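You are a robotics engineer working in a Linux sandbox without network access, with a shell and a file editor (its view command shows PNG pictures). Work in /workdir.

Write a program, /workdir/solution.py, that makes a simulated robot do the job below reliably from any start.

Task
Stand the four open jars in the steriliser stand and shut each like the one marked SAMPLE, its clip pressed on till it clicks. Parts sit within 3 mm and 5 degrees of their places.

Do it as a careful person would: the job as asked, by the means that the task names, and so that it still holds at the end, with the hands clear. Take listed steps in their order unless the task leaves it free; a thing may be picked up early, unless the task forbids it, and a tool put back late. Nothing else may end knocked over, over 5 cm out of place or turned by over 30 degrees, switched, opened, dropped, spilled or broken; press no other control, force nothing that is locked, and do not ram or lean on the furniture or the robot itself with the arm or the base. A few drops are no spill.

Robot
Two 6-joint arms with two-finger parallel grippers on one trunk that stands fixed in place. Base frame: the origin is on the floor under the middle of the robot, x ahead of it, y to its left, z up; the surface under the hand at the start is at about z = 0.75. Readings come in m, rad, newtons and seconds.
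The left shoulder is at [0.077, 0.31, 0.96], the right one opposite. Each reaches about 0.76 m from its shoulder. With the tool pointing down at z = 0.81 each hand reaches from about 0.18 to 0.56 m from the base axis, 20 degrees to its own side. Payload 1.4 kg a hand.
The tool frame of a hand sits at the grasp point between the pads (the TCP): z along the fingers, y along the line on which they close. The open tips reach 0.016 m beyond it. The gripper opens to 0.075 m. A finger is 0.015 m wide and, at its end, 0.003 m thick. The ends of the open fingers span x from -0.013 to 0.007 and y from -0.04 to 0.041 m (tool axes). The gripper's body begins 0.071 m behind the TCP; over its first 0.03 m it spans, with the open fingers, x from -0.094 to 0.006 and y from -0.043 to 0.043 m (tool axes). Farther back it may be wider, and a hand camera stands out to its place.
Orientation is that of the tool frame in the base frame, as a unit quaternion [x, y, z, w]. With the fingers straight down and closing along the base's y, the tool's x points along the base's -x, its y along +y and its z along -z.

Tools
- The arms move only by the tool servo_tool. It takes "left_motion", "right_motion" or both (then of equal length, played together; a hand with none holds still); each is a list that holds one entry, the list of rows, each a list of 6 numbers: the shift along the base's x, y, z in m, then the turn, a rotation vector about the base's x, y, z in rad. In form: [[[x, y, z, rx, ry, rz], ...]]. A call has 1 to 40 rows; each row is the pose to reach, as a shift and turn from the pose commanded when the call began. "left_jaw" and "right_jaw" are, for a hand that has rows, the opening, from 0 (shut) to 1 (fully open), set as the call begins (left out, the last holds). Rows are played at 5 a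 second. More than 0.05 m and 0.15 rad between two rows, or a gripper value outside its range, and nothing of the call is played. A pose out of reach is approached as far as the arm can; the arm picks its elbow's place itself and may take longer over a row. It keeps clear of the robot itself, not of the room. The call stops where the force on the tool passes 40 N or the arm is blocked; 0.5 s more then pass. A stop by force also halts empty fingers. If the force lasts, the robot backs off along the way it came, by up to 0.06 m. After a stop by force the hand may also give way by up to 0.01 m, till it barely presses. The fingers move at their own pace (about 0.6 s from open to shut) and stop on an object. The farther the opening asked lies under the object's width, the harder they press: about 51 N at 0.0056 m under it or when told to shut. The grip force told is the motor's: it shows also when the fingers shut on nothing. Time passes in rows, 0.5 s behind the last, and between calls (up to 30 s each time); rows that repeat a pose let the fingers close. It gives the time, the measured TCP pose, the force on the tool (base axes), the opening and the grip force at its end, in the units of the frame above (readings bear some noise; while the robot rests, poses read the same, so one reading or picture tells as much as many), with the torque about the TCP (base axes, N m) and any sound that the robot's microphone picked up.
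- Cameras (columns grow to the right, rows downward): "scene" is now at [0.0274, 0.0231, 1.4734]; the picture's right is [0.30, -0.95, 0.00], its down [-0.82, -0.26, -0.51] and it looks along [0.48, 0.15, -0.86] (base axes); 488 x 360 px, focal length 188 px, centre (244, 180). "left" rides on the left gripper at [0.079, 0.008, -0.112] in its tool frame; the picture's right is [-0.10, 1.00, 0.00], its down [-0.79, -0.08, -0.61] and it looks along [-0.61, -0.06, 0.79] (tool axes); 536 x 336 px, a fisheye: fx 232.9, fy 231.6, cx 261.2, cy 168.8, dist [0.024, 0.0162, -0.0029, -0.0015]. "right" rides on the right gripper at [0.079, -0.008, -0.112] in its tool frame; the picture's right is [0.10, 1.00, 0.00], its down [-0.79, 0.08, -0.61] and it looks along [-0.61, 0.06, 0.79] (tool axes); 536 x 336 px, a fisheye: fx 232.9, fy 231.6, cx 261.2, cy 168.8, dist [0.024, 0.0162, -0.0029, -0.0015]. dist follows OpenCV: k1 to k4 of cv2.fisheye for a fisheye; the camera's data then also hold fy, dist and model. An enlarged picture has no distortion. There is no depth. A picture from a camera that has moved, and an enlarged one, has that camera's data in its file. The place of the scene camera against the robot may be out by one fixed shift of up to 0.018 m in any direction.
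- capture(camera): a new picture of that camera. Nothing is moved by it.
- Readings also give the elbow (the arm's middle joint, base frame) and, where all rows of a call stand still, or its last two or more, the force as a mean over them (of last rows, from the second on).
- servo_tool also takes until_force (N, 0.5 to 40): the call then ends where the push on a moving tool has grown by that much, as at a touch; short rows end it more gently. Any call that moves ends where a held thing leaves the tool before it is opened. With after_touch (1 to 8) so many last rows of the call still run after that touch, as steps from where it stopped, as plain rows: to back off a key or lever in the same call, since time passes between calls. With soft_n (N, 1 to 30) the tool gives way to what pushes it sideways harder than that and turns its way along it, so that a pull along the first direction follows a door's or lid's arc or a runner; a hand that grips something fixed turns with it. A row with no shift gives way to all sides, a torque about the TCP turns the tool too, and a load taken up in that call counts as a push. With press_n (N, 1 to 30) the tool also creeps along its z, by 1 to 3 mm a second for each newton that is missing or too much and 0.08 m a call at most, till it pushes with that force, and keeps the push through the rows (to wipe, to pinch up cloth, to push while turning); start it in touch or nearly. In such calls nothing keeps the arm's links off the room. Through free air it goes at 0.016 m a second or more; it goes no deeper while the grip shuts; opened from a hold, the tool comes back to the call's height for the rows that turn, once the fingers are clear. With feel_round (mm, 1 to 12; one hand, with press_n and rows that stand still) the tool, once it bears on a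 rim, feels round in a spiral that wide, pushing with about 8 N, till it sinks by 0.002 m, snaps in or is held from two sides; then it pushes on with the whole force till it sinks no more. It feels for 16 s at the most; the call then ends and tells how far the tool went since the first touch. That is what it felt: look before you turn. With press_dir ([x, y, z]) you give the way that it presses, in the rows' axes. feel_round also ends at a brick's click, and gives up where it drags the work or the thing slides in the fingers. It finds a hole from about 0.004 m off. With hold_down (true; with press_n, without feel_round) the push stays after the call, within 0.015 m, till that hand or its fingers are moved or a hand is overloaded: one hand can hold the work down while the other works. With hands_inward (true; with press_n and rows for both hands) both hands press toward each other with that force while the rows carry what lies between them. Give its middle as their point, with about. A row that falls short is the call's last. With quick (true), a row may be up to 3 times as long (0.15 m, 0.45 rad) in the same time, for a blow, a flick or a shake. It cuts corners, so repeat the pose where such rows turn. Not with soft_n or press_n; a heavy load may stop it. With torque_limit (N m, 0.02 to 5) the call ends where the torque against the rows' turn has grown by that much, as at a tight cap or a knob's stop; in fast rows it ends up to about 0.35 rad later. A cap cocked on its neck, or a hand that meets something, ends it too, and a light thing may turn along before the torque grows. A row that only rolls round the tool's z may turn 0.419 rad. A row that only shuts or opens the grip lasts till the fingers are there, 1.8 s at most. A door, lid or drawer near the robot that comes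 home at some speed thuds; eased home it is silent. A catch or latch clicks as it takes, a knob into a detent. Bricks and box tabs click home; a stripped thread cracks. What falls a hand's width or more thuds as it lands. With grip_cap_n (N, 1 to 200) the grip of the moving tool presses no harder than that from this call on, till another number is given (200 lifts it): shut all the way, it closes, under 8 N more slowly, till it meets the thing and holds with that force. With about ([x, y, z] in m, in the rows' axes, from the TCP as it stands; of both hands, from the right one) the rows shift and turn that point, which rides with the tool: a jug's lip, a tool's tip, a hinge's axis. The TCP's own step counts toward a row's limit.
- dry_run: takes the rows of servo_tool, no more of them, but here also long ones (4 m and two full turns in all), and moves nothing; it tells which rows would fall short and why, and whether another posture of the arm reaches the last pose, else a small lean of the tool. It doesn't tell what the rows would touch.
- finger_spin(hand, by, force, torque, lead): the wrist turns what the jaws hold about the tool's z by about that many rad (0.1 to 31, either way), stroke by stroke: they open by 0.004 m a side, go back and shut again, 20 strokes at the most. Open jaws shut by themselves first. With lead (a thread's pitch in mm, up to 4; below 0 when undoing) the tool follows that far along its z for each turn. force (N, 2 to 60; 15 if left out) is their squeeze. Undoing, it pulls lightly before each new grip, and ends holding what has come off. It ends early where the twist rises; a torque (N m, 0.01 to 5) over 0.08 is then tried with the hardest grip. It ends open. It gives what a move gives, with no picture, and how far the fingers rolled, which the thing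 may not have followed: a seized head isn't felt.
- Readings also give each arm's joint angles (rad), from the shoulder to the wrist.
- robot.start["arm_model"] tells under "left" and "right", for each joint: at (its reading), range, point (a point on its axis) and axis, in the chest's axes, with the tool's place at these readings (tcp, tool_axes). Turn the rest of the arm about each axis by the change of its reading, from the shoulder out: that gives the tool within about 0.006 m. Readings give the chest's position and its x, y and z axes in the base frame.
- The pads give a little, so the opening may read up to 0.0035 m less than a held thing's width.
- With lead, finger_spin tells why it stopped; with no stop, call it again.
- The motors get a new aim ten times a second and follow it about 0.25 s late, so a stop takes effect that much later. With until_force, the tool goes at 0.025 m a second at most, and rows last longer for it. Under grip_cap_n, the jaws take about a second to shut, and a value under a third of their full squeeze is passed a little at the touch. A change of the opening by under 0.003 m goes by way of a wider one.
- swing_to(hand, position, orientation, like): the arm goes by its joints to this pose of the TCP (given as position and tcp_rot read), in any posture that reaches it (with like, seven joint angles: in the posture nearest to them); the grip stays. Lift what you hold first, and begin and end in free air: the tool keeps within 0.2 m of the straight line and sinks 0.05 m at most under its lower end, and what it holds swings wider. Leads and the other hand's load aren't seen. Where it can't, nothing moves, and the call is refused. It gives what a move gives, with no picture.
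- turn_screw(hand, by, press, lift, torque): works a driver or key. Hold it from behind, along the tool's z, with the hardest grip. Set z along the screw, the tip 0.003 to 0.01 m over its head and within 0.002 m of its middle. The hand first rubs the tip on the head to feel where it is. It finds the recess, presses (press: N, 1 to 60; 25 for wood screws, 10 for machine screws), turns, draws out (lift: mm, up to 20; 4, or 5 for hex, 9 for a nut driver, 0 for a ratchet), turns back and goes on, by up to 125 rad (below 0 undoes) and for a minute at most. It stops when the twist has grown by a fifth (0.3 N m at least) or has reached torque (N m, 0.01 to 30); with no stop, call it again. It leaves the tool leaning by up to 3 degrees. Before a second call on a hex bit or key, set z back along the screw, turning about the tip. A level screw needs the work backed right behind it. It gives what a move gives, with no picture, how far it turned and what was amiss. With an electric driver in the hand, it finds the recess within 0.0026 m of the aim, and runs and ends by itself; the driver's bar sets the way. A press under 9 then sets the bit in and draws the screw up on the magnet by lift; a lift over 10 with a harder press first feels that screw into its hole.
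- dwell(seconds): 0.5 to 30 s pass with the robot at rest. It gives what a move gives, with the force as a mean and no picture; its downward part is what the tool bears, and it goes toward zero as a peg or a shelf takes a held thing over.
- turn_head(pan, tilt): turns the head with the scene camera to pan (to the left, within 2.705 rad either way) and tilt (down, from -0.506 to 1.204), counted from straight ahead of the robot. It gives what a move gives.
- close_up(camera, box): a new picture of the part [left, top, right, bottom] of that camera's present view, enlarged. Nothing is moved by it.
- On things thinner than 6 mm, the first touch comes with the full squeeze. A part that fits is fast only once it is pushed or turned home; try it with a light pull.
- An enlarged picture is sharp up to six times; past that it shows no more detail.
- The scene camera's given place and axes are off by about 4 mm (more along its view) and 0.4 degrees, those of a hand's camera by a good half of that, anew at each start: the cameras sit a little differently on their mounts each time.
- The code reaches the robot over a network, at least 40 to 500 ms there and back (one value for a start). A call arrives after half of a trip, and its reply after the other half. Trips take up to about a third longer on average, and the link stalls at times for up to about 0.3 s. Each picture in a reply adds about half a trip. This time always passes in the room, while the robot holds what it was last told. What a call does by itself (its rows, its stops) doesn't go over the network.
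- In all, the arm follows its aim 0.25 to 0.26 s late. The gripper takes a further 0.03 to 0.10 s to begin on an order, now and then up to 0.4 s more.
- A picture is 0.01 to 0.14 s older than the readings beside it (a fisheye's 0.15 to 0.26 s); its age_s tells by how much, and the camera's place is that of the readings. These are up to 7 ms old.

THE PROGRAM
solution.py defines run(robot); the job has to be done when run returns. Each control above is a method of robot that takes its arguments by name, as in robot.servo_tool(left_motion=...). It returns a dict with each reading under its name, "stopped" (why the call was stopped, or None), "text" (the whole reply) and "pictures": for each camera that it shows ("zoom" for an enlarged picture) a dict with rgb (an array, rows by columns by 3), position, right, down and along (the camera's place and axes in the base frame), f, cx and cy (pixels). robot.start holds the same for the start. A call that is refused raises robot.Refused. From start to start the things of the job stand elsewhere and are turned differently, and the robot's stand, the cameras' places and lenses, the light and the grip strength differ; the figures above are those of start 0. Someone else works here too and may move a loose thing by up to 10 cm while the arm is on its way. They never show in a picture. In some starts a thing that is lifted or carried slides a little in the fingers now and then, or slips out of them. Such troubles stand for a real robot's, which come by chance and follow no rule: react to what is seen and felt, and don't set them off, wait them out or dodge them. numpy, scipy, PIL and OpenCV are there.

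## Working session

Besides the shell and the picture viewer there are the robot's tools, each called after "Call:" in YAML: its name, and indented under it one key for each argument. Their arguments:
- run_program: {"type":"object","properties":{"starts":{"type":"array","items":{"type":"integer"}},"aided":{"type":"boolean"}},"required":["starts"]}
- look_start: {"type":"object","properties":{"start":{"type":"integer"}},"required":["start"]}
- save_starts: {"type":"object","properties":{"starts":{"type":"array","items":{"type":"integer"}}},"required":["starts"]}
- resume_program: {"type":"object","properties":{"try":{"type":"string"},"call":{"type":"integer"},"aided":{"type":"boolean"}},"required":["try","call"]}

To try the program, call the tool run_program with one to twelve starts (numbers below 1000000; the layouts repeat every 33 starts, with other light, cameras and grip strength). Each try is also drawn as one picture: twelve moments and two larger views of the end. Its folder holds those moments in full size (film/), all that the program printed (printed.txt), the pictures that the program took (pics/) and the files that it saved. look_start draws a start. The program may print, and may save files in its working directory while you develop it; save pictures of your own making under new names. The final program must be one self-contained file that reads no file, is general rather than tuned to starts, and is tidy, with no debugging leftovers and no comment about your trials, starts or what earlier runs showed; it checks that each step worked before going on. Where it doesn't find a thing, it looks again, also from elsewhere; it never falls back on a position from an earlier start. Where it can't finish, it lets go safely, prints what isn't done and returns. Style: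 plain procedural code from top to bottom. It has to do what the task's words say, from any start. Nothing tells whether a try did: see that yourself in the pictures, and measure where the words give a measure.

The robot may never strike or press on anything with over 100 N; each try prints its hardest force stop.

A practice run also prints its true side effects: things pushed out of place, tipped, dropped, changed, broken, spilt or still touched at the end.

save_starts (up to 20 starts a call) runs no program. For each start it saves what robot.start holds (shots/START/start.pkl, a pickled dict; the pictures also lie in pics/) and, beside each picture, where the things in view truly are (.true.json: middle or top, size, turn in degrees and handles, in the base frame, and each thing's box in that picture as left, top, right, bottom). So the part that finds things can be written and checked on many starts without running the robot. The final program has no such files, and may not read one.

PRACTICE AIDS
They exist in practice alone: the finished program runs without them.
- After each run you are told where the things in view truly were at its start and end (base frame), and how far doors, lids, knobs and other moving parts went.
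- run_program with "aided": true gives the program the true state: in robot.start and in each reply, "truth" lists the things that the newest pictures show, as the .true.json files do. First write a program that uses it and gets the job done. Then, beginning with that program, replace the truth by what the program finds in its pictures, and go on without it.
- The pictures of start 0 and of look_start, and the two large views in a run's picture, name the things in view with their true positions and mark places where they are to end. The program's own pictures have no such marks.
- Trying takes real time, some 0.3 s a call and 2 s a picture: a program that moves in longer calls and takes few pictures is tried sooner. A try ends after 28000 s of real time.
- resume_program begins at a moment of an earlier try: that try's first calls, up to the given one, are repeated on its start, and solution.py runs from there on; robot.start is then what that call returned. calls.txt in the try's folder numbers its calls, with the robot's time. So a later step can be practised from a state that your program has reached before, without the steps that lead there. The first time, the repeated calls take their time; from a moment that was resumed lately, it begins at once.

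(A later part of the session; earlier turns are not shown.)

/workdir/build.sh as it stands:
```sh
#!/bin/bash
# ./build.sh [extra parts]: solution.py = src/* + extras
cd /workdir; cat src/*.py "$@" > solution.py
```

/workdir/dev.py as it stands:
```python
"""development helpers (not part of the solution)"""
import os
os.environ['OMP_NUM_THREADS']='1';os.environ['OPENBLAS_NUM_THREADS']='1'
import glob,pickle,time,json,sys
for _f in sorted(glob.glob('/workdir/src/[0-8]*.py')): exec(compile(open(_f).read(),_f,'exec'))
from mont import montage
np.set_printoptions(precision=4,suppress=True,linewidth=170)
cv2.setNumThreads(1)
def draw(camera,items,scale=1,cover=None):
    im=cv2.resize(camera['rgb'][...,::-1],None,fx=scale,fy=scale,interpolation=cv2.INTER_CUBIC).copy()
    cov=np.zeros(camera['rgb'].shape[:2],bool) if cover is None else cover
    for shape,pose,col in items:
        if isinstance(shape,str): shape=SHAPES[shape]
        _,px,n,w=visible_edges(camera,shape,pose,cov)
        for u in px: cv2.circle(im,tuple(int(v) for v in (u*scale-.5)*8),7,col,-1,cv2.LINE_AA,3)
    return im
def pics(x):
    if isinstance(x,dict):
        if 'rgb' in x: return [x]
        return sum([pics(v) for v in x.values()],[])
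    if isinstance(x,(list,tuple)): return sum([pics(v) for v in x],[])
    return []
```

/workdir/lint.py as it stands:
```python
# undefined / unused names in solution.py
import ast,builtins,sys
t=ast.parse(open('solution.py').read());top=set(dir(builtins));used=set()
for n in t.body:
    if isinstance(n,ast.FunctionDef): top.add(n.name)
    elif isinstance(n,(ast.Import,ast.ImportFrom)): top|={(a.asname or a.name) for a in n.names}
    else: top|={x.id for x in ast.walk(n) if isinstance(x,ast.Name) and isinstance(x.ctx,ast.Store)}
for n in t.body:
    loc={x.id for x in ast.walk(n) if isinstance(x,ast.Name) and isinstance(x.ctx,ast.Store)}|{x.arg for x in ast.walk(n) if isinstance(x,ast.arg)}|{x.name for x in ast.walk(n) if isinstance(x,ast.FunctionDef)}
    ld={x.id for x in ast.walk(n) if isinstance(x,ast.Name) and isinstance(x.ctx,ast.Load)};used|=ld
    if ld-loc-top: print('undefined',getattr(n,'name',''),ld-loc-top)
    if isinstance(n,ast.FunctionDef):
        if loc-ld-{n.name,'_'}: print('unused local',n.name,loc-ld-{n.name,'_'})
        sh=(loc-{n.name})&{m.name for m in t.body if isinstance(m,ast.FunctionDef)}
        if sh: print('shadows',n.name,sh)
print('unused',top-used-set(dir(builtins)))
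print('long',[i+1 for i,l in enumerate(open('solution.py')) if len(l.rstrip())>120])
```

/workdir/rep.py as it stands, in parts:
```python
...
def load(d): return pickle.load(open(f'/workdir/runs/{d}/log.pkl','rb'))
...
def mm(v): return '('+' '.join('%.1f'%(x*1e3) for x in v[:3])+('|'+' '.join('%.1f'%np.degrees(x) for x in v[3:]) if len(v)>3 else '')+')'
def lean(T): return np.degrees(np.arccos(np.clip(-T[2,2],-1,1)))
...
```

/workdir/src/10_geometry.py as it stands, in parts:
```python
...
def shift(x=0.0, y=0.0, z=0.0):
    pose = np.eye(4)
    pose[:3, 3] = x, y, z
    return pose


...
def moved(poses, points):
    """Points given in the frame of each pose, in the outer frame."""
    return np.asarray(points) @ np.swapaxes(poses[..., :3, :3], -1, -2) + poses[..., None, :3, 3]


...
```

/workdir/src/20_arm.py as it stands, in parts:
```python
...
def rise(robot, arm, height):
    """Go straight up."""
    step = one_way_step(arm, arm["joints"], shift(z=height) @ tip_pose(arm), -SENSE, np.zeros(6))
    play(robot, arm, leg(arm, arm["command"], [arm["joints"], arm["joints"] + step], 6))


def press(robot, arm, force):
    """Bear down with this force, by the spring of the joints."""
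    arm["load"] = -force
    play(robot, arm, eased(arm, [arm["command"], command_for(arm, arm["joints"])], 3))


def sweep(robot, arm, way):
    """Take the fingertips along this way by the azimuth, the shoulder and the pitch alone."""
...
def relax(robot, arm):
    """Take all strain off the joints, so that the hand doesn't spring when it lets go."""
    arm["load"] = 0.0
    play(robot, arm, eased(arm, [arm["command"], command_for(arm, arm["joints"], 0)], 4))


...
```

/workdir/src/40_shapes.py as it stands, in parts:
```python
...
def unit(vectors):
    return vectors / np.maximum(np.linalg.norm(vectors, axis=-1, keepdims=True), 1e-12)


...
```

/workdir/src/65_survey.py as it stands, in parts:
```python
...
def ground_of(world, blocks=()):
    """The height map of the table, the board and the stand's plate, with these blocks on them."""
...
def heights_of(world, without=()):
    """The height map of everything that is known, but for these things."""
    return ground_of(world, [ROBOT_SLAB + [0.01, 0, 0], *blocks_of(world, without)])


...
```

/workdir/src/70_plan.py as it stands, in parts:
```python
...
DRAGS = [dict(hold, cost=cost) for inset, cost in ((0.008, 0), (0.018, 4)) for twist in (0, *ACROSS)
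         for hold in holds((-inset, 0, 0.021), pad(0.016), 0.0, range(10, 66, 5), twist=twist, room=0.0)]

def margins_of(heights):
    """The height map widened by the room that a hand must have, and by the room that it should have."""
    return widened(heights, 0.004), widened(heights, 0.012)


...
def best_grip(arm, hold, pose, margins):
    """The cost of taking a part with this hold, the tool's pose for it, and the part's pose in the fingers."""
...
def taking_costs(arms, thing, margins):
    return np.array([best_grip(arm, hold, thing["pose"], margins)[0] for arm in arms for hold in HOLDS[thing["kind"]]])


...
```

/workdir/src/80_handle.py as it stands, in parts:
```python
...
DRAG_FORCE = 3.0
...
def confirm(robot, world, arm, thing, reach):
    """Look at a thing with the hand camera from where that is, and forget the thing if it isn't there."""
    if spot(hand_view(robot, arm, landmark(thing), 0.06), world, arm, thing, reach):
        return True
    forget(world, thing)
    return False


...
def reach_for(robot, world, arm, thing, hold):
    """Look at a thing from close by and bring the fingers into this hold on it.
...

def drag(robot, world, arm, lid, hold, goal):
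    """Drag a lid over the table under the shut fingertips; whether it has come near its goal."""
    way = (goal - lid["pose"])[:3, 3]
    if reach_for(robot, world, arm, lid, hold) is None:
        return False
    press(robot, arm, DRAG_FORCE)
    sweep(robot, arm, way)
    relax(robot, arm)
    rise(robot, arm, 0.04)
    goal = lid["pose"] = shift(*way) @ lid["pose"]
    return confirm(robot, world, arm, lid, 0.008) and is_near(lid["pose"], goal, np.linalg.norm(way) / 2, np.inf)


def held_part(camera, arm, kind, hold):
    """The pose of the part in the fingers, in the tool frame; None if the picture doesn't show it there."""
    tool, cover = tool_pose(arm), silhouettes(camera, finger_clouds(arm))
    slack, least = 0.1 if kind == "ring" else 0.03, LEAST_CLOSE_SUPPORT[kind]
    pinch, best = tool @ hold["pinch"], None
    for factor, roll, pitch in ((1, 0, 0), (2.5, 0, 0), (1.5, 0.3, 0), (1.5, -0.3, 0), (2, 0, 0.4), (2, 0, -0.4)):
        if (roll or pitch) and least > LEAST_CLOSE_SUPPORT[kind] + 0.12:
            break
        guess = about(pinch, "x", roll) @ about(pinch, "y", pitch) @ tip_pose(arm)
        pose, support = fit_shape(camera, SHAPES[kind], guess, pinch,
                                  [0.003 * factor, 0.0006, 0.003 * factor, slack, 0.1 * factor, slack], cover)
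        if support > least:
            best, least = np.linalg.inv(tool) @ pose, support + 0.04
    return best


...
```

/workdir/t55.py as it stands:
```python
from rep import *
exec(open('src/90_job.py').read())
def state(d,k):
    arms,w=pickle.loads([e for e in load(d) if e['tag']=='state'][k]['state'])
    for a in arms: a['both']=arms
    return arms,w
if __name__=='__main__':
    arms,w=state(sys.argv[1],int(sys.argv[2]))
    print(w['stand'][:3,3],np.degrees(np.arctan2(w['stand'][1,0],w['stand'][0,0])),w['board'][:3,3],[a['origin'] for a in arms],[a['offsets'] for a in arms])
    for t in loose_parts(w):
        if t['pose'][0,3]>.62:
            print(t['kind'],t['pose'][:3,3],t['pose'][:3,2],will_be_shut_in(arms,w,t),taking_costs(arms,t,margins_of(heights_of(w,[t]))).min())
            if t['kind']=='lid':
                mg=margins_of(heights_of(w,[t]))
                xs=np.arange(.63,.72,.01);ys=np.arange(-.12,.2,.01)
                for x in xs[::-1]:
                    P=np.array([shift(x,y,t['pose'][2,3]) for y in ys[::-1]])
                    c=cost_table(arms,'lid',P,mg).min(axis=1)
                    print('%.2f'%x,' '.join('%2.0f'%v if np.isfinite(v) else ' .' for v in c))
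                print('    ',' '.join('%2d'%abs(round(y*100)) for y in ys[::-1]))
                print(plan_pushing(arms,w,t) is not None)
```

Call:
run_program:
  starts: [166,34,67,168,160,164]
  aided: true

```text
start 166: the program ran to its end; ended at 398 s after 210 calls; force stops 0; side effects: none; picture: runs/040_start166/film.png
truly, at the start (base frame, m): steriliser stand middle [0.51, 0.06, 0.783], turned -90.0 degrees; ratatouille jar middle [0.388, 0.268, 0.799], turned -90.0 degrees; orange rubber ring middle [0.379, 0.425, 0.777], turned 90.0 degrees; glass jar lid middle [0.32, 0.146, 0.769], turned 158.0 degrees; ratatouille jar middle [0.32, 0.056, 0.799], turned 162.0 degrees; orange rubber ring middle [0.453, 0.425, 0.777], turned 105.0 degrees; glass jar lid middle [0.37, -0.205, 0.769], turned -90.0 degrees; ratatouille jar middle [0.695, 0.059, 0.787], turned -1.0 degrees; orange rubber ring middle [0.527, 0.425, 0.777], turned 120.0 degrees; glass jar lid middle [0.401, -0.294, 0.769], turned -132.0 degrees; ratatouille jar middle [0.54, 0.33, 0.799], turned 105.0 degrees; orange rubber ring middle [0.601, 0.425, 0.777], turned 135.0 degrees; glass jar lid middle [0.693, -0.028, 0.757], turned -135.0 degrees; steel spring clip middle [0.7, -0.223, 0.771], turned 143.0 degrees; steel spring clip middle [0.564, -0.197, 0.783], turned -65.0 degrees; steel spring clip middle [0.47, -0.138, 0.783], turned -170.0 degrees
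truly, at the end (base frame, m): steriliser stand middle [0.51, 0.06, 0.783], turned -90.0 degrees; ratatouille jar middle [0.388, 0.268, 0.799], turned -90.0 degrees; orange rubber ring middle [0.379, 0.425, 0.777], turned 90.0 degrees; glass jar lid middle [0.32, 0.146, 0.769], turned 158.0 degrees; ratatouille jar middle [0.32, 0.056, 0.799], turned 162.0 degrees; orange rubber ring middle [0.453, 0.425, 0.777], turned 105.0 degrees; glass jar lid middle [0.385, -0.182, 0.769], turned -90.0 degrees; ratatouille jar middle [0.695, 0.059, 0.787], turned -1.0 degrees; orange rubber ring middle [0.527, 0.425, 0.777], turned 120.0 degrees; glass jar lid middle [0.412, -0.284, 0.769], turned -127.0 degrees; ratatouille jar middle [0.54, 0.33, 0.799], turned 105.0 degrees; orange rubber ring middle [0.601, 0.425, 0.777], turned 135.0 degrees; glass jar lid middle [0.686, -0.038, 0.757], turned -133.0 degrees; steel spring clip middle [0.7, -0.223, 0.771], turned 143.0 degrees; steel spring clip middle [0.564, -0.197, 0.783], turned -65.0 degrees; steel spring clip middle [0.47, -0.138, 0.783], turned -170.0 degrees
True 3.0 False [689. -25. 751.] [-15. -26.] [ -5. -13.   1.]
False 3.0 False [ 397. -293.  762.] [-11. -28.] [-14. -29.  -0.]
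False 3.0 False [ 366. -204.  762.] [17. 25.] [3. 7. 2.]
False 2.0 True [ 396. -297.  762.] [26. 14.] [ 8. 12.  1.]
False 2.0 False [ 369. -196.  764.] [14. 26.] [10. 12.  1.]

start 34: the program ran to its end; ended at 466 s after 220 calls; force stops 0; side effects: none; picture: runs/040_start34/film.png
truly, at the start (base frame, m): steriliser stand middle [0.51, 0.06, 0.783], turned -90.0 degrees; ratatouille jar middle [0.388, 0.268, 0.799], turned -90.0 degrees; orange rubber ring middle [0.379, 0.425, 0.777], turned 90.0 degrees; glass jar lid middle [0.32, 0.146, 0.769], turned 158.0 degrees; ratatouille jar middle [0.32, 0.056, 0.799], turned 162.0 degrees; orange rubber ring middle [0.453, 0.425, 0.777], turned 105.0 degrees; glass jar lid middle [0.37, -0.205, 0.769], turned -90.0 degrees; ratatouille jar middle [0.695, 0.059, 0.787], turned -1.0 degrees; orange rubber ring middle [0.527, 0.425, 0.777], turned 120.0 degrees; glass jar lid middle [0.401, -0.294, 0.769], turned -132.0 degrees; ratatouille jar middle [0.54, 0.33, 0.799], turned 105.0 degrees; orange rubber ring middle [0.601, 0.425, 0.777], turned 135.0 degrees; glass jar lid middle [0.693, -0.028, 0.757], turned -135.0 degrees; steel spring clip middle [0.7, -0.223, 0.771], turned 143.0 degrees; steel spring clip middle [0.564, -0.197, 0.783], turned -65.0 degrees; steel spring clip middle [0.47, -0.138, 0.783], turned -170.0 degrees
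truly, at the end (base frame, m): steriliser stand middle [0.51, 0.06, 0.783], turned -90.0 degrees; ratatouille jar middle [0.388, 0.268, 0.799], turned -90.0 degrees; orange rubber ring middle [0.379, 0.425, 0.777], turned 90.0 degrees; glass jar lid middle [0.31, 0.146, 0.768], turned 156.0 degrees; ratatouille jar middle [0.32, 0.056, 0.799], turned 162.0 degrees; orange rubber ring middle [0.453, 0.425, 0.777], turned 105.0 degrees; glass jar lid middle [0.363, -0.214, 0.769], turned -86.0 degrees; ratatouille jar middle [0.695, 0.059, 0.787], turned -1.0 degrees; orange rubber ring middle [0.527, 0.425, 0.777], turned 120.0 degrees; glass jar lid middle [0.401, -0.294, 0.769], turned -132.0 degrees; ratatouille jar middle [0.54, 0.33, 0.799], turned 105.0 degrees; orange rubber ring middle [0.601, 0.425, 0.777], turned 135.0 degrees; glass jar lid middle [0.685, -0.037, 0.757], turned -133.0 degrees; steel spring clip middle [0.7, -0.223, 0.771], turned 143.0 degrees; steel spring clip middle [0.564, -0.197, 0.783], turned -65.0 degrees; steel spring clip middle [0.47, -0.138, 0.783], turned -170.0 degrees
True 3.0 False [693. -40. 751.] [-15. -26.] [ -5. -11.   0.]
False 5.0 False [ 399. -305.  762.] [-23.  19.] [-24.  17.   0.]
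False 2.0 False [321. 137. 762.] [30.  4.] [30.  5. -0.]
False 5.0 False [ 369. -215.  762.] [ 23. -19.] [ 22. -21.   0.]
False 3.0 False [ 370. -217.  762.] [-19. -23.] [-11. -11.   3.]

start 67: the program ran to its end; ended at 427 s after 200 calls; force stops 0; side effects: none; picture: runs/040_start67/film.png
truly, at the start (base frame, m): steriliser stand middle [0.51, 0.06, 0.783], turned -90.0 degrees; ratatouille jar middle [0.388, 0.268, 0.799], turned -90.0 degrees; orange rubber ring middle [0.379, 0.425, 0.777], turned 90.0 degrees; glass jar lid middle [0.32, 0.146, 0.769], turned 158.0 degrees; ratatouille jar middle [0.32, 0.056, 0.799], turned 162.0 degrees; orange rubber ring middle [0.453, 0.425, 0.777], turned 105.0 degrees; glass jar lid middle [0.37, -0.205, 0.769], turned -90.0 degrees; ratatouille jar middle [0.695, 0.059, 0.787], turned -1.0 degrees; orange rubber ring middle [0.527, 0.425, 0.777], turned 120.0 degrees; glass jar lid middle [0.401, -0.294, 0.769], turned -132.0 degrees; ratatouille jar middle [0.54, 0.33, 0.799], turned 105.0 degrees; orange rubber ring middle [0.601, 0.425, 0.777], turned 135.0 degrees; glass jar lid middle [0.693, -0.028, 0.757], turned -135.0 degrees; steel spring clip middle [0.7, -0.223, 0.771], turned 143.0 degrees; steel spring clip middle [0.564, -0.197, 0.783], turned -65.0 degrees; steel spring clip middle [0.47, -0.138, 0.783], turned -170.0 degrees
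truly, at the end (base frame, m): steriliser stand middle [0.51, 0.06, 0.783], turned -90.0 degrees; ratatouille jar middle [0.388, 0.268, 0.799], turned -90.0 degrees; orange rubber ring middle [0.379, 0.425, 0.777], turned 90.0 degrees; glass jar lid middle [0.32, 0.146, 0.769], turned 158.0 degrees; ratatouille jar middle [0.32, 0.056, 0.799], turned 162.0 degrees; orange rubber ring middle [0.453, 0.425, 0.777], turned 105.0 degrees; glass jar lid middle [0.372, -0.213, 0.769], turned -90.0 degrees; ratatouille jar middle [0.695, 0.059, 0.787], turned -1.0 degrees; orange rubber ring middle [0.527, 0.425, 0.777], turned 120.0 degrees; glass jar lid middle [0.41, -0.299, 0.769], turned -131.0 degrees; ratatouille jar middle [0.54, 0.33, 0.799], turned 105.0 degrees; orange rubber ring middle [0.601, 0.425, 0.777], turned 135.0 degrees; glass jar lid middle [0.68, -0.046, 0.757], turned -132.0 degrees; steel spring clip middle [0.7, -0.223, 0.771], turned 143.0 degrees; steel spring clip middle [0.564, -0.197, 0.783], turned -65.0 degrees; steel spring clip middle [0.47, -0.138, 0.783], turned -170.0 degrees
True 3.0 True [697. -27. 751.] [-20. -35.] [-11. -20.   1.]
False 2.0 False [ 373. -204.  762.] [30.  0.] [ 7. -1.  0.]
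False 3.0 True [ 380. -206.  762.] [-11. -28.] [ -6. -16.   3.]
False 2.0 False [ 404. -293.  762.] [ 27. -13.] [ 6. -7.  0.]
False 2.0 False [ 373. -221.  765.] [ 8. 29.] [ 9. 31. -3.]

start 168: the program ran to its end; ended at 413 s after 200 calls; force stops 0; side effects: none; picture: runs/040_start168/film.png
truly, at the start (base frame, m): steriliser stand middle [0.406, 0.109, 0.783], turned -90.0 degrees; ratatouille jar middle [0.338, 0.284, 0.799], turned -94.0 degrees; orange rubber ring middle [0.275, 0.474, 0.777], turned 90.0 degrees; glass jar lid middle [0.342, -0.178, 0.769], turned -173.0 degrees; ratatouille jar middle [0.242, 0.288, 0.799], turned -6.0 degrees; orange rubber ring middle [0.349, 0.474, 0.777], turned 105.0 degrees; glass jar lid middle [0.249, -0.093, 0.769], turned 110.0 degrees; ratatouille jar middle [0.578, 0.218, 0.787], turned -115.0 degrees; orange rubber ring middle [0.423, 0.474, 0.777], turned 120.0 degrees; glass jar lid middle [0.581, -0.105, 0.757], turned 142.0 degrees; ratatouille jar middle [0.222, 0.121, 0.799], turned 28.0 degrees; orange rubber ring middle [0.497, 0.474, 0.777], turned 135.0 degrees; glass jar lid middle [0.578, -0.206, 0.757], turned 180.0 degrees; steel spring clip middle [0.497, -0.072, 0.783], turned 119.0 degrees; steel spring clip middle [0.423, -0.139, 0.783], turned 82.0 degrees; steel spring clip middle [0.591, -0.013, 0.771], turned 121.0 degrees
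truly, at the end (base frame, m): steriliser stand middle [0.406, 0.109, 0.783], turned -90.0 degrees; ratatouille jar middle [0.338, 0.284, 0.799], turned -94.0 degrees; orange rubber ring middle [0.275, 0.474, 0.777], turned 90.0 degrees; glass jar lid middle [0.353, -0.16, 0.769], turned -174.0 degrees; ratatouille jar middle [0.242, 0.288, 0.799], turned -6.0 degrees; orange rubber ring middle [0.349, 0.474, 0.777], turned 105.0 degrees; glass jar lid middle [0.249, -0.092, 0.769], turned 110.0 degrees; ratatouille jar middle [0.578, 0.218, 0.787], turned -115.0 degrees; orange rubber ring middle [0.423, 0.474, 0.777], turned 120.0 degrees; glass jar lid middle [0.581, -0.105, 0.757], turned 142.0 degrees; ratatouille jar middle [0.222, 0.121, 0.799], turned 28.0 degrees; orange rubber ring middle [0.497, 0.475, 0.777], turned 135.0 degrees; glass jar lid middle [0.578, -0.206, 0.757], turned 180.0 degrees; steel spring clip middle [0.497, -0.071, 0.783], turned 119.0 degrees; steel spring clip middle [0.423, -0.139, 0.783], turned 82.0 degrees; steel spring clip middle [0.591, -0.013, 0.771], turned 121.0 degrees
False 5.0 False [ 338. -188.  762.] [-29.   8.] [-32.   6.   0.]
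False 2.0 False [ 337. -187.  762.] [12. 27.] [ 8. 10.  2.]
False 2.0 False [ 245. -103.  762.] [13. 27.] [12. 26.  0.]
False 2.0 False [ 345. -177.  765.] [21. 22.] [20. 23. -2.]
False 5.0 False [ 349. -170.  762.] [-29.  -6.] [-33.  -7.   0.]

start 160: the program ran to its end; ended at 408 s after 200 calls; force stops 0; side effects: none; picture: runs/040_start160/film.png
truly, at the start (base frame, m): steriliser stand middle [0.41, 0.11, 0.783], turned -90.0 degrees; ratatouille jar middle [0.23, 0.151, 0.799], turned -137.0 degrees; orange rubber ring middle [0.279, 0.475, 0.777], turned 90.0 degrees; glass jar lid middle [0.218, -0.051, 0.769], turned 122.0 degrees; ratatouille jar middle [0.346, 0.301, 0.799], turned 100.0 degrees; orange rubber ring middle [0.353, 0.475, 0.777], turned 105.0 degrees; glass jar lid middle [0.243, -0.206, 0.769], turned 165.0 degrees; ratatouille jar middle [0.614, 0.304, 0.778], turned -94.0 degrees; orange rubber ring middle [0.427, 0.475, 0.777], turned 120.0 degrees; glass jar lid middle [0.446, -0.058, 0.769], turned -92.0 degrees; ratatouille jar middle [0.225, 0.254, 0.799], turned -89.0 degrees; orange rubber ring middle [0.501, 0.475, 0.777], turned 135.0 degrees; glass jar lid middle [0.594, -0.033, 0.757], turned -4.0 degrees; steel spring clip middle [0.368, -0.175, 0.783], turned 84.0 degrees; steel spring clip middle [0.567, -0.101, 0.777], turned 25.0 degrees; steel spring clip middle [0.599, 0.12, 0.771], turned -55.0 degrees
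truly, at the end (base frame, m): steriliser stand middle [0.41, 0.11, 0.783], turned -90.0 degrees; ratatouille jar middle [0.23, 0.151, 0.799], turned -138.0 degrees; orange rubber ring middle [0.279, 0.475, 0.777], turned 90.0 degrees; glass jar lid middle [0.218, -0.051, 0.769], turned 122.0 degrees; ratatouille jar middle [0.346, 0.301, 0.799], turned 100.0 degrees; orange rubber ring middle [0.353, 0.475, 0.777], turned 105.0 degrees; glass jar lid middle [0.243, -0.206, 0.769], turned 165.0 degrees; ratatouille jar middle [0.614, 0.304, 0.778], turned -94.0 degrees; orange rubber ring middle [0.427, 0.475, 0.777], turned 120.0 degrees; glass jar lid middle [0.365, -0.064, 0.769], turned -91.0 degrees; ratatouille jar middle [0.225, 0.254, 0.799], turned -89.0 degrees; orange rubber ring middle [0.501, 0.475, 0.777], turned 135.0 degrees; glass jar lid middle [0.611, -0.023, 0.757], turned -6.0 degrees; steel spring clip middle [0.368, -0.175, 0.783], turned 84.0 degrees; steel spring clip middle [0.567, -0.101, 0.777], turned 25.0 degrees; steel spring clip middle [0.599, 0.12, 0.771], turned -55.0 degrees
False 3.0 False [446. -55. 762.] [-27.  14.] [-28.  12.   0.]
False 3.0 False [ 242. -203.  762.] [17. 25.] [16. 24.  0.]
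False 2.0 True [595. -31. 750.] [20. 22.] [16.  8.  2.]
False 3.0 True [373. -41. 763.] [ -7. -29.] [ -3. -16.   1.]
False 3.0 False [370. -57. 764.] [-22. -21.] [-7. -7.  1.]

start 164: the program ran to its end; ended at 441 s after 206 calls; force stops 0; side effects: none; picture: runs/040_start164/film.png
truly, at the start (base frame, m): steriliser stand middle [0.41, 0.16, 0.783], turned -90.0 degrees; ratatouille jar middle [0.241, 0.303, 0.799], turned -40.0 degrees; orange rubber ring middle [0.279, 0.525, 0.777], turned 90.0 degrees; glass jar lid middle [0.27, -0.015, 0.769], turned -90.0 degrees; ratatouille jar middle [0.32, 0.43, 0.799], turned -25.0 degrees; orange rubber ring middle [0.353, 0.525, 0.777], turned 105.0 degrees; glass jar lid middle [0.212, -0.159, 0.769], turned 64.0 degrees; ratatouille jar middle [0.577, 0.104, 0.787], turned -145.0 degrees; orange rubber ring middle [0.427, 0.525, 0.777], turned 120.0 degrees; glass jar lid middle [0.257, 0.165, 0.769], turned 1.0 degrees; ratatouille jar middle [0.598, 0.31, 0.787], turned -126.0 degrees; orange rubber ring middle [0.501, 0.525, 0.777], turned 135.0 degrees; glass jar lid middle [0.353, -0.18, 0.769], turned 140.0 degrees; steel spring clip middle [0.563, 0.211, 0.777], turned -179.0 degrees; steel spring clip middle [0.511, -0.055, 0.783], turned -89.0 degrees; steel spring clip middle [0.563, -0.09, 0.777], turned -4.0 degrees
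truly, at the end (base frame, m): steriliser stand middle [0.41, 0.16, 0.783], turned -90.0 degrees; ratatouille jar middle [0.241, 0.303, 0.799], turned -40.0 degrees; orange rubber ring middle [0.279, 0.525, 0.777], turned 90.0 degrees; glass jar lid middle [0.27, -0.015, 0.769], turned -90.0 degrees; ratatouille jar middle [0.32, 0.43, 0.799], turned -25.0 degrees; orange rubber ring middle [0.353, 0.525, 0.777], turned 105.0 degrees; glass jar lid middle [0.211, -0.159, 0.769], turned 64.0 degrees; ratatouille jar middle [0.577, 0.104, 0.787], turned -145.0 degrees; orange rubber ring middle [0.427, 0.525, 0.777], turned 120.0 degrees; glass jar lid middle [0.262, 0.206, 0.769], turned 9.0 degrees; ratatouille jar middle [0.598, 0.31, 0.787], turned -126.0 degrees; orange rubber ring middle [0.501, 0.525, 0.777], turned 135.0 degrees; glass jar lid middle [0.363, -0.16, 0.769], turned 138.0 degrees; steel spring clip middle [0.563, 0.211, 0.777], turned -179.0 degrees; steel spring clip middle [0.511, -0.055, 0.783], turned -89.0 degrees; steel spring clip middle [0.563, -0.09, 0.777], turned -4.0 degrees
False 5.0 False [269. -12. 762.] [-18.  24.] [-20.  23.   0.]
False 2.0 False [ 352. -178.  762.] [-0. 30.] [-2. 11.  1.]
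False 3.0 False [ 350. -167.  763.] [17. 25.] [17. 24. -0.]
False 5.0 True [256. 168. 762.] [-7. 29.] [-6. 19.  2.]
False 3.0 True [250. 187. 764.] [16. 25.] [ 9. 22. -2.]
```

```bash
cd /workdir; cat > t80.py <<'E'
from rep import *
for d in sorted(glob.glob('runs/%s*'%sys.argv[1])):
    L=load(os.path.basename(d));T=None;out=[]
    def lidpos(T,p): 
        c=[np.array(t['middle']) for t in T if 'lid' in t['name']];return min(c,key=lambda q:np.linalg.norm((q-p)[:2])) if c else p*np.nan
    for i,e in enumerate(L):
        if e['tag']=='truth': T=e['truth']
        if e['tag']=='move': mv=e;line='F%.0f lean%d way%s'%(e['cpu'],lean(e['hold']),((e['goal']-e['pose'])[:2,3]*1e3).round());p=e['pose'][:3,3]
        if e['tag']=='crept': p0=lidpos(T,p)
        if e['tag']=='creep': tg=e['target']
        if e['tag']=='play' and e['by'] in('creep','press','sweep','relax'):
            tip=moved(e['tip'],[[0,0,.016]])[0]-moved(tg,[[0,0,.016]])[0]
            if e['by']=='creep': cl=' c'+mm(tip)
            else: line+=(cl if e['by']=='press' else '')+' '+e['by'][0]+mm(tip)
        if e['tag']=='out' and e['f']=='drag': print(d[-3:],line,'true',((lidpos(T,p0)-p0)[:2]*1e3).round(),e['r'])
E
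python3 t80.py 040; grep -n '"lid"' src/40_shapes.py; sed -n 1,60p src/40_shapes.py | grep -n -i -B1 -A4 "lid"
```

```text
69:    "lid": np.r_[turned_shape([(0, 0), (29, 0), (29, 13), (27, 15), (0, 15)]),
76:SEATS = {"jar": 0.0, "ring": 0.0645, "lid": 0.0675, "clip": 0.0537}
15-def turned_shape(profile, hidden=0.0, at=(0, 0), facets=48):
16:    """The edges of a solid of revolution; its profile runs anticlockwise in (radius, height), in mm."""
17-    profile = np.array(profile) / 1000
18-    normals = unit(np.roll(profile, -1, axis=0) - profile)[:, ::-1] * [1, -1]
19-    step, rows = 2 * np.pi / facets, []
20-Traceback (most recent call last):
  File "/workdir/t80.py", line 9, in <module>
    if e['tag']=='crept': p0=lidpos(T,p)
                             ~~~~~~^^^^^
  File "/workdir/t80.py", line 5, in lidpos
    c=[np.array(t['middle']) for t in T if 'lid' in t['name']];return min(c,key=lambda q:np.linalg.norm((q-p)[:2])) if c else p*np.nan
                ~^^^^^^^^^^
KeyError: 'middle'
```

```bash
cd /workdir; cat t42.py | head -20; python3 - <<'E'
from rep import *
L=load('040_start34');T=[e for e in L if e['tag']=='truth'][-1]['truth'];print(T[0])
E
sed -n 66,72p src/40_shapes.py
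```

```text
"""t42 RUN [nmin nmax [name]]: when did things truly move"""
from rep import *
L=load(sys.argv[1]);lo,hi=(int(sys.argv[2]),int(sys.argv[3])) if len(sys.argv)>2 else (0,9999)
nm=sys.argv[4] if len(sys.argv)>4 else ''
last={};k=-1
for e in L:
    if e['tag']=='move':
        k+=1
        if lo<=e['n']<=hi: print('#',k,e['n'],e['kind'],e['arm'])
    if e['tag']=='truth':
        for t in e['truth']:
            key=t['name'];p=np.array(t['centre']);y=t['yaw']
            c=[q for q in last.get(key,[]) if np.linalg.norm(q[0]-p)<.0012 and abs((q[1]-y+180)%360-180)<2 and q[2]==t['tilt']]
            if not c:
                if key in last and lo<=e['n']<=hi and e['n']>12 and nm in key: print('  ',e['n'],key.split()[-1],p,y,t['tilt'])
                last.setdefault(key,[]).append((p,y,t['tilt']))
{'name': 'steriliser stand', 'centre': [0.51, 0.06, 0.783], 'size': [0.216, 0.216, 0.043], 'yaw': -90.0, 'tilt': 0, 'foot_top_z': [0.762, 0.805]}
                               (21.5, 72.5), (20, 74), (18.5, 74), (0, 66)])],
    "ring": np.r_[turned_shape([(22.5, 0), (29, 0), (29, 3), (22.5, 3)]),
                  outline_shape([(29, -4.5, 3), (37, -4.5, 3), (37, 4.5, 3), (29, 4.5, 3)])],
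    "lid": np.r_[turned_shape([(0, 0), (29, 0), (29, 13), (27, 15), (0, 15)]),
                 turned_shape([(0, 0), (23.7, 0), (22.5, 9), (0, 9)])],
    "clip": np.r_[bar_shape(mirrored([(30, 28.7), (29.9, 4.7), (33.7, 0), (34.8, 1), (31.5, 5.3), (31.7, 30)]), 16),
                  bar_shape(mirrored([(8.7, 30.2), (8.7, 41.3)]), 15.2)],
```

```bash
cd /workdir; sed -i "s/t\['middle'\]/t['centre']/" t80.py; python3 t80.py 040
```

```text
160 F3 lean14 way[-27.  14.] c(0.6 0.3 1.6) p(-7.5 -4.7 -11.8) s(-33.1 7.5 -13.8) r(-32.1 6.9 -13.5) true [-72.  14.] False
160 F3 lean10 way[17. 25.] c(0.3 0.8 1.3) p(-2.8 -1.5 -2.8) s(13.5 21.5 -5.8) r(13.7 21.0 -5.8) true [0. 0.] False
160 F2 lean29 way[20. 22.] c(-0.1 0.3 -1.8) p(-1.7 0.0 -6.6) s(16.4 14.0 -6.8) r(17.9 12.8 -4.2) true [17. 10.] True
160 F3 lean40 way[ -7. -29.] c(-0.1 -0.7 -0.6) p(-3.0 -1.0 -6.2) s(-9.1 -19.1 -6.3) r(-7.7 -18.4 -4.5) true [ -3. -15.] True
160 F3 lean10 way[-22. -21.] c(-0.9 -0.8 -0.1) p(-2.0 -1.4 -6.9) s(-10.4 -9.3 -6.3) r(-9.9 -9.0 -5.4) true [-6. -5.] False
164 F5 lean10 way[-18.  24.] c(-0.8 0.1 -0.4) p(-1.0 0.2 -6.7) s(-2.3 2.9 -6.6) r(-1.4 0.3 -5.5) true [0. 0.] False
164 F2 lean40 way[-0. 30.] c(-0.5 0.2 -0.3) p(-4.2 -2.2 -4.8) s(-7.1 18.2 -5.9) r(-6.2 16.9 -4.9) true [ 0. 12.] False
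164 F3 lean19 way[17. 25.] c(-0.5 0.2 -0.6) p(-1.7 1.1 -6.5) s(10.0 10.2 -5.9) r(9.9 8.4 -4.8) true [10.  8.] False
164 F5 lean35 way[-7. 29.] c(0.0 -0.5 -2.5) p(-0.2 -2.7 -7.9) s(-5.1 17.0 -7.1) r(-4.3 17.6 -4.4) true [-6. 19.] True
164 F3 lean35 way[16. 25.] c(-0.3 -0.3 0.9) p(-1.1 -5.5 -5.5) s(14.0 16.0 -6.5) r(13.1 15.9 -5.6) true [11. 22.] True
166 F3 lean45 way[-15. -26.] c(0.9 -0.1 1.6) p(-1.3 -0.5 -6.4) s(-13.7 -19.1 -5.3) r(-12.9 -17.2 -4.4) true [ -7. -10.] False
166 F3 lean10 way[-11. -28.] c(-0.3 -1.2 0.8) p(-5.1 -1.5 -6.0) s(-12.1 -27.0 -6.0) r(-11.6 -25.7 -6.1) true [-1. -5.] False
166 F3 lean19 way[17. 25.] c(0.3 -0.8 0.9) p(-1.4 1.7 -7.2) s(5.9 14.3 -6.6) r(4.5 12.0 -5.2) true [ 5. 10.] False
166 F2 lean35 way[26. 14.] c(1.3 0.2 -0.5) p(2.2 -2.5 -5.6) s(19.6 12.6 -5.9) r(18.9 13.0 -5.2) true [12. 15.] True
166 F2 lean29 way[14. 26.] c(-0.8 0.1 0.6) p(-2.4 -0.0 -6.4) s(8.5 14.9 -5.5) r(7.7 14.2 -4.7) true [10. 13.] False
168 F5 lean10 way[-29.   8.] c(0.7 0.8 1.4) p(-0.3 -2.1 -6.9) s(-4.3 -0.6 -6.3) r(-2.1 -0.6 -6.3) true [-1.  1.] False
168 F2 lean25 way[12. 27.] c(-0.2 -0.8 -0.9) p(-1.8 0.2 -6.6) s(8.8 13.4 -5.6) r(8.2 12.9 -4.9) true [10. 13.] False
168 F2 lean14 way[13. 27.] c(-0.0 -1.0 -0.0) p(0.4 0.4 -6.3) s(16.6 23.4 -6.1) r(16.2 22.7 -5.6) true [0. 1.] False
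168 F2 lean10 way[21. 22.] c(-0.5 1.1 0.0) p(-1.1 0.8 -5.1) s(5.0 10.4 -6.5) r(4.8 9.3 -6.5) true [2. 4.] False
168 F5 lean10 way[-29.  -6.] c(-0.1 -0.5 0.2) p(1.6 0.3 -6.8) s(-1.3 0.3 -6.4) r(0.6 -0.1 -5.8) true [0. 0.] False
t34 F3 lean45 way[-15. -26.] c(0.4 -0.5 1.4) p(-2.1 -1.4 -7.2) s(-14.8 -18.8 -6.2) r(-14.1 -17.0 -5.0) true [-8. -9.] False
t34 F5 lean50 way[-23.  19.] c(-0.7 -0.5 -3.3) p(-2.5 -1.1 -8.9) s(-27.4 22.9 -19.9) r(-25.9 23.4 -18.8) true [0. 0.] False
t34 F2 lean19 way[30.  4.] c(1.1 1.3 1.5) p(-4.2 -3.0 -9.6) s(-0.6 -3.6 -10.9) r(-3.5 -3.2 -10.2) true [-10.   0.] False
t34 F5 lean45 way[ 23. -19.] c(1.3 -0.0 1.8) p(-1.9 1.9 -8.1) s(17.9 -16.6 -8.3) r(19.4 -17.9 -3.8) true [ 1. -1.] False
t34 F3 lean35 way[-19. -23.] c(0.5 -0.1 1.4) p(-2.2 1.3 -7.5) s(-18.5 -11.7 -6.5) r(-15.7 -11.0 -4.5) true [-8. -8.] False
t67 F3 lean45 way[-20. -35.] c(0.4 0.3 -0.7) p(-1.8 -0.1 -7.1) s(-19.2 -27.9 -5.9) r(-18.8 -25.6 -5.5) true [-13. -18.] True
t67 F2 lean19 way[30.  0.] c(-0.3 -0.8 0.5) p(-0.4 -3.3 -5.0) s(12.9 -3.6 -6.6) r(12.5 -4.1 -6.3) true [7. 0.] False
t67 F3 lean19 way[-11. -28.] c(0.4 -0.8 1.1) p(-2.8 2.2 -7.7) s(-11.4 -13.9 -6.8) r(-9.0 -13.1 -4.6) true [ -4. -13.] True
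t67 F2 lean19 way[ 27. -13.] c(-1.0 -0.3 -0.7) p(0.9 -1.0 -6.3) s(12.8 -8.8 -6.6) r(11.7 -7.8 -6.3) true [ 9. -5.] False
t67 F2 lean50 way[ 8. 29.] c(-1.0 -0.9 1.8) p(-3.9 0.7 -5.9) s(0.2 25.0 -4.5) r(-0.1 24.4 -4.2) true [-1.  5.] False
```

```bash
cd /workdir; python3 - <<'E'
p='src/80_handle.py';s=open(p).read()
a=s.index('def drag(');b=s.index('def held_part(')
s=s[:a]+'''def drag(robot, world, arm, lid, hold, goal):
    """Drag a lid over the table under the shut fingertips; whether it has come nearer to its goal.
    The wrist gives and the fingertips slip, so the lid only makes a part of the stroke."""
    way = (goal - lid["pose"])[:3, 3]
    if reach_for(robot, world, arm, lid, hold) is None:
        return False
    press(robot, arm, DRAG_FORCE)
    sweep(robot, arm, way + 0.008 * unit(way))
    relax(robot, arm)
    rise(robot, arm, 0.04)
    start = lid["pose"]
    lid["pose"] = shift(*way / 2) @ start
    return confirm(robot, world, arm, lid, 0.008) and (lid["pose"] - start)[:3, 3] @ unit(way) > 0.005


'''+s[b:]
open(p,'w').write(s)
p='src/70_plan.py';s=open(p).read()
s=s.replace("0.0, range(10, 66, 5), twist=twist","0.0, range(20, 66, 5), twist=twist")
open(p,'w').write(s)
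E
ls -d runs/*start12 runs/*start78 runs/*start111 runs/*start45 runs/*start144 2>/dev/null; python3 rep.py b '0[23]*start111'; python3 rep.py b '0[23]*start78'
```

```text
runs/023_start12
runs/026_start78
runs/027_start111
runs/036_start12
027_start111 t1553 [4, 4, 2, 4] loose ['clip', 'lid'] | 1 Cl90~ NOTAKE|15 Cl30 NOTAKE moves 18
026_start78 t2070 [4, 4, 2, 4] loose ['clip', 'lid'] | 4 Jl10 NOPUT|5 Jl10[341 stopped in row 7 (left hand): the held thing left the tool; the comman ] NOTAKE|12 Ll30[637 stopped in row 7 (left hand): the held thing left the tool; the comman ] NOTAKE|16 Cl40 NOTAKE|19 Cr42 0.6 SEARCH SEARCH SEARCH moves 20
```

```bash
cd /workdir; python3 rep.py b 036_start12 x; cat > t81.py <<'E'
from t55 import *
arms,w=state('036_start12',0)
for t in w['things']: print(t['kind'],t['pose'][:3,3].round(3),end='; ')
print()
lid=max([t for t in w['things'] if t['kind']=='lid'],key=lambda t:t['pose'][0,3])
for name,H in (('all',heights_of(w,[lid])),('bare',ground_of(w))):
    mg=margins_of(H)
    print(name,'take',taking_costs(arms,lid,mg).min(),[(a['name'][0],round(lean(h['tools'][0])),h['cost'],round(c,1)) for a in arms for h in DRAGS for c in [best_grip(a,h,lid['pose'],mg)[0]] if np.isfinite(c)])
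E
python3 t81.py; ls shots/12 shots/12/pics 2>/dev/null
```

```text
036_start12 t1284 [0, 0, 0, 0] loose ['clip', 'clip', 'clip', 'clip', 'ring', 'ring', 'ring', 'ring', 'lid', 'lid', 'lid', 'lid', 'jar', 'jar', 'jar', 'jar'] | 0 Rl10~|1 Rl15~|2 Rl40~|3 Rl40~|4 Rl20~|5 Rl35~|6 Rl35~|7 Rl40~|8 Rl30~|9 Rl35~|10 Rl35~|11 Rl40~|12 Rl20~|13 Rl15~|14 Rl35~|15 Rl40~ NOPUT|16 Rl0~ NOTAKE|17 Rl15~|18 Rl10~ NOTAKE|19 Rl40~ NOTAKE|20 Rl15~|21 Rl10~ moves 22
sample [ 0.633 -0.217  0.786]; clip [ 0.577 -0.023  0.765]; clip [0.721 0.148 0.757]; clip [ 0.403 -0.182  0.762]; clip [0.75  0.047 0.752]; ring [0.583 0.53  0.776]; ring [0.435 0.529 0.776]; ring [0.509 0.53  0.776]; ring [0.658 0.531 0.776]; lid [0.396 0.241 0.762]; lid [ 0.407 -0.118  0.762]; lid [0.389 0.142 0.763]; lid [ 0.75  -0.151  0.75 ]; jar [0.737 0.3   0.75 ]; jar [0.467 0.334 0.762]; jar [0.477 0.434 0.762]; jar [0.56  0.317 0.762]; 
all take inf []
bare take inf [('r', 40, 0, np.float64(5.1)), ('r', 45, 0, np.float64(3.2)), ('r', 50, 0, np.float64(3.6)), ('r', 55, 0, np.float64(3.9)), ('r', 60, 0, np.float64(6.5)), ('r', 65, 0, np.float64(7.1)), ('r', 40, 0, np.float64(5.0)), ('r', 45, 0, np.float64(3.5)), ('r', 50, 0, np.float64(3.5)), ('r', 55, 0, np.float64(4.0)), ('r', 60, 0, np.float64(6.5)), ('r', 65, 0, np.float64(7.0)), ('r', 50, 4, np.float64(6.7)), ('r', 40, 4, np.float64(5.7)), ('r', 45, 4, np.float64(5.2)), ('r', 50, 4, np.float64(5.4)), ('r', 55, 4, np.float64(5.9)), ('r', 60, 4, np.float64(8.5)), ('r', 65, 4, np.float64(9.1)), ('r', 40, 4, np.float64(5.3)), ('r', 45, 4, np.float64(5.1)), ('r', 50, 4, np.float64(5.5)), ('r', 55, 4, np.float64(5.9)), ('r', 60, 4, np.float64(8.5)), ('r', 65, 4, np.float64(9.0))]
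shots/12:
pics
start.pkl

shots/12/pics:
000_left.json
000_left.png
000_left.true.json
000_right.json
000_right.png
000_right.true.json
000_scene.json
000_scene.png
000_scene.true.json
```

Call:
look_start:
  start: 12

```text
time_s: 0.0
left_position: [0.2349, 0.4912, 0.9993]
left_tcp_rot: [-0.006, 1.0, 0.002, -0.008]
left_contact_force: [0.8, -0.7, 0.0]
left_torque: [-0.01, 0.05, 0.01]
left_gripper_width: 0.075
left_finger_force: 0.0
left_joint angles: [-0.712, 0.082, 0.0, 1.667, 1.403, 1.583, -0.7]
left_elbow: [0.0909, 0.3269, 1.223]
right_position: [0.2682, -0.0518, 1.0114]
right_tcp_rot: [-0.01, 1.0, 0.0, 0.006]
right_contact_force: [-0.9, -0.5, -0.5]
right_torque: [0.04, -0.04, 0.03]
right_gripper_width: 0.075
right_finger_force: 0.0
right_joint angles: [0.784, 0.323, 0.0, 1.321, 1.489, 1.58, 0.763]
right_elbow: [0.1341, -0.2269, 1.21]
chest position: [-0.0001, 0.0001, 0.96]
chest axes: [[1.0, 0.0, 0.0], [0.0, 1.0, 0.0], [0.0, 0.0, 1.0]]
head pan, tilt: [0.305, 0.983]
pictures: runs/041_start12/pics/000_scene.png, runs/041_start12/pics/000_right.png, runs/041_start12/pics/000_left.png
```

View /workdir/runs/041_start12/pics/000_scene.png

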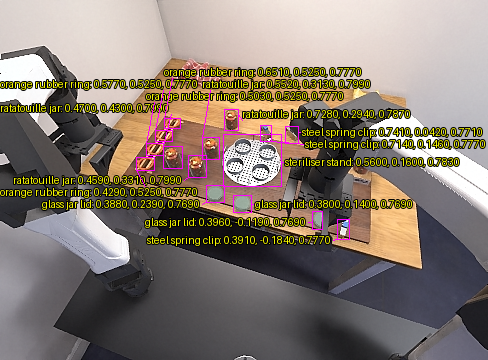

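```bash
cd /workdir; python3 - <<'E'
import json
for t in json.load(open('shots/12/pics/000_scene.true.json')):
    t=t if isinstance(t,dict) else None
    if t: print({k:v for k,v in t.items() if k in('name','centre','size','tilt')})
E
head -c 300 shots/12/pics/000_scene.true.json
```

```text
{"time_s": 0.0, "things": [{"name": "steriliser stand", "centre": [0.56, 0.16, 0.783], "size": [0.216, 0.216, 0.043], "yaw": -90.0, "tilt": 0, "foot_top_z": [0.762, 0.805], "box": [223, 134, 281, 186]}, {"name": "ratatouille jar", "centre": [0.459, 0.331, 0.799], "size": [0.058, 0.058, 0.074], "yaw"
```

```bash
cd /workdir; ./build.sh; python3 lint.py; rm -rf /tmp/src_bak9; cp -r src /tmp/src_bak9; ./build.sh exp/dbg.py
```

```text
unused local pad {'lean'}
unused {'run', '_'}
long []
```

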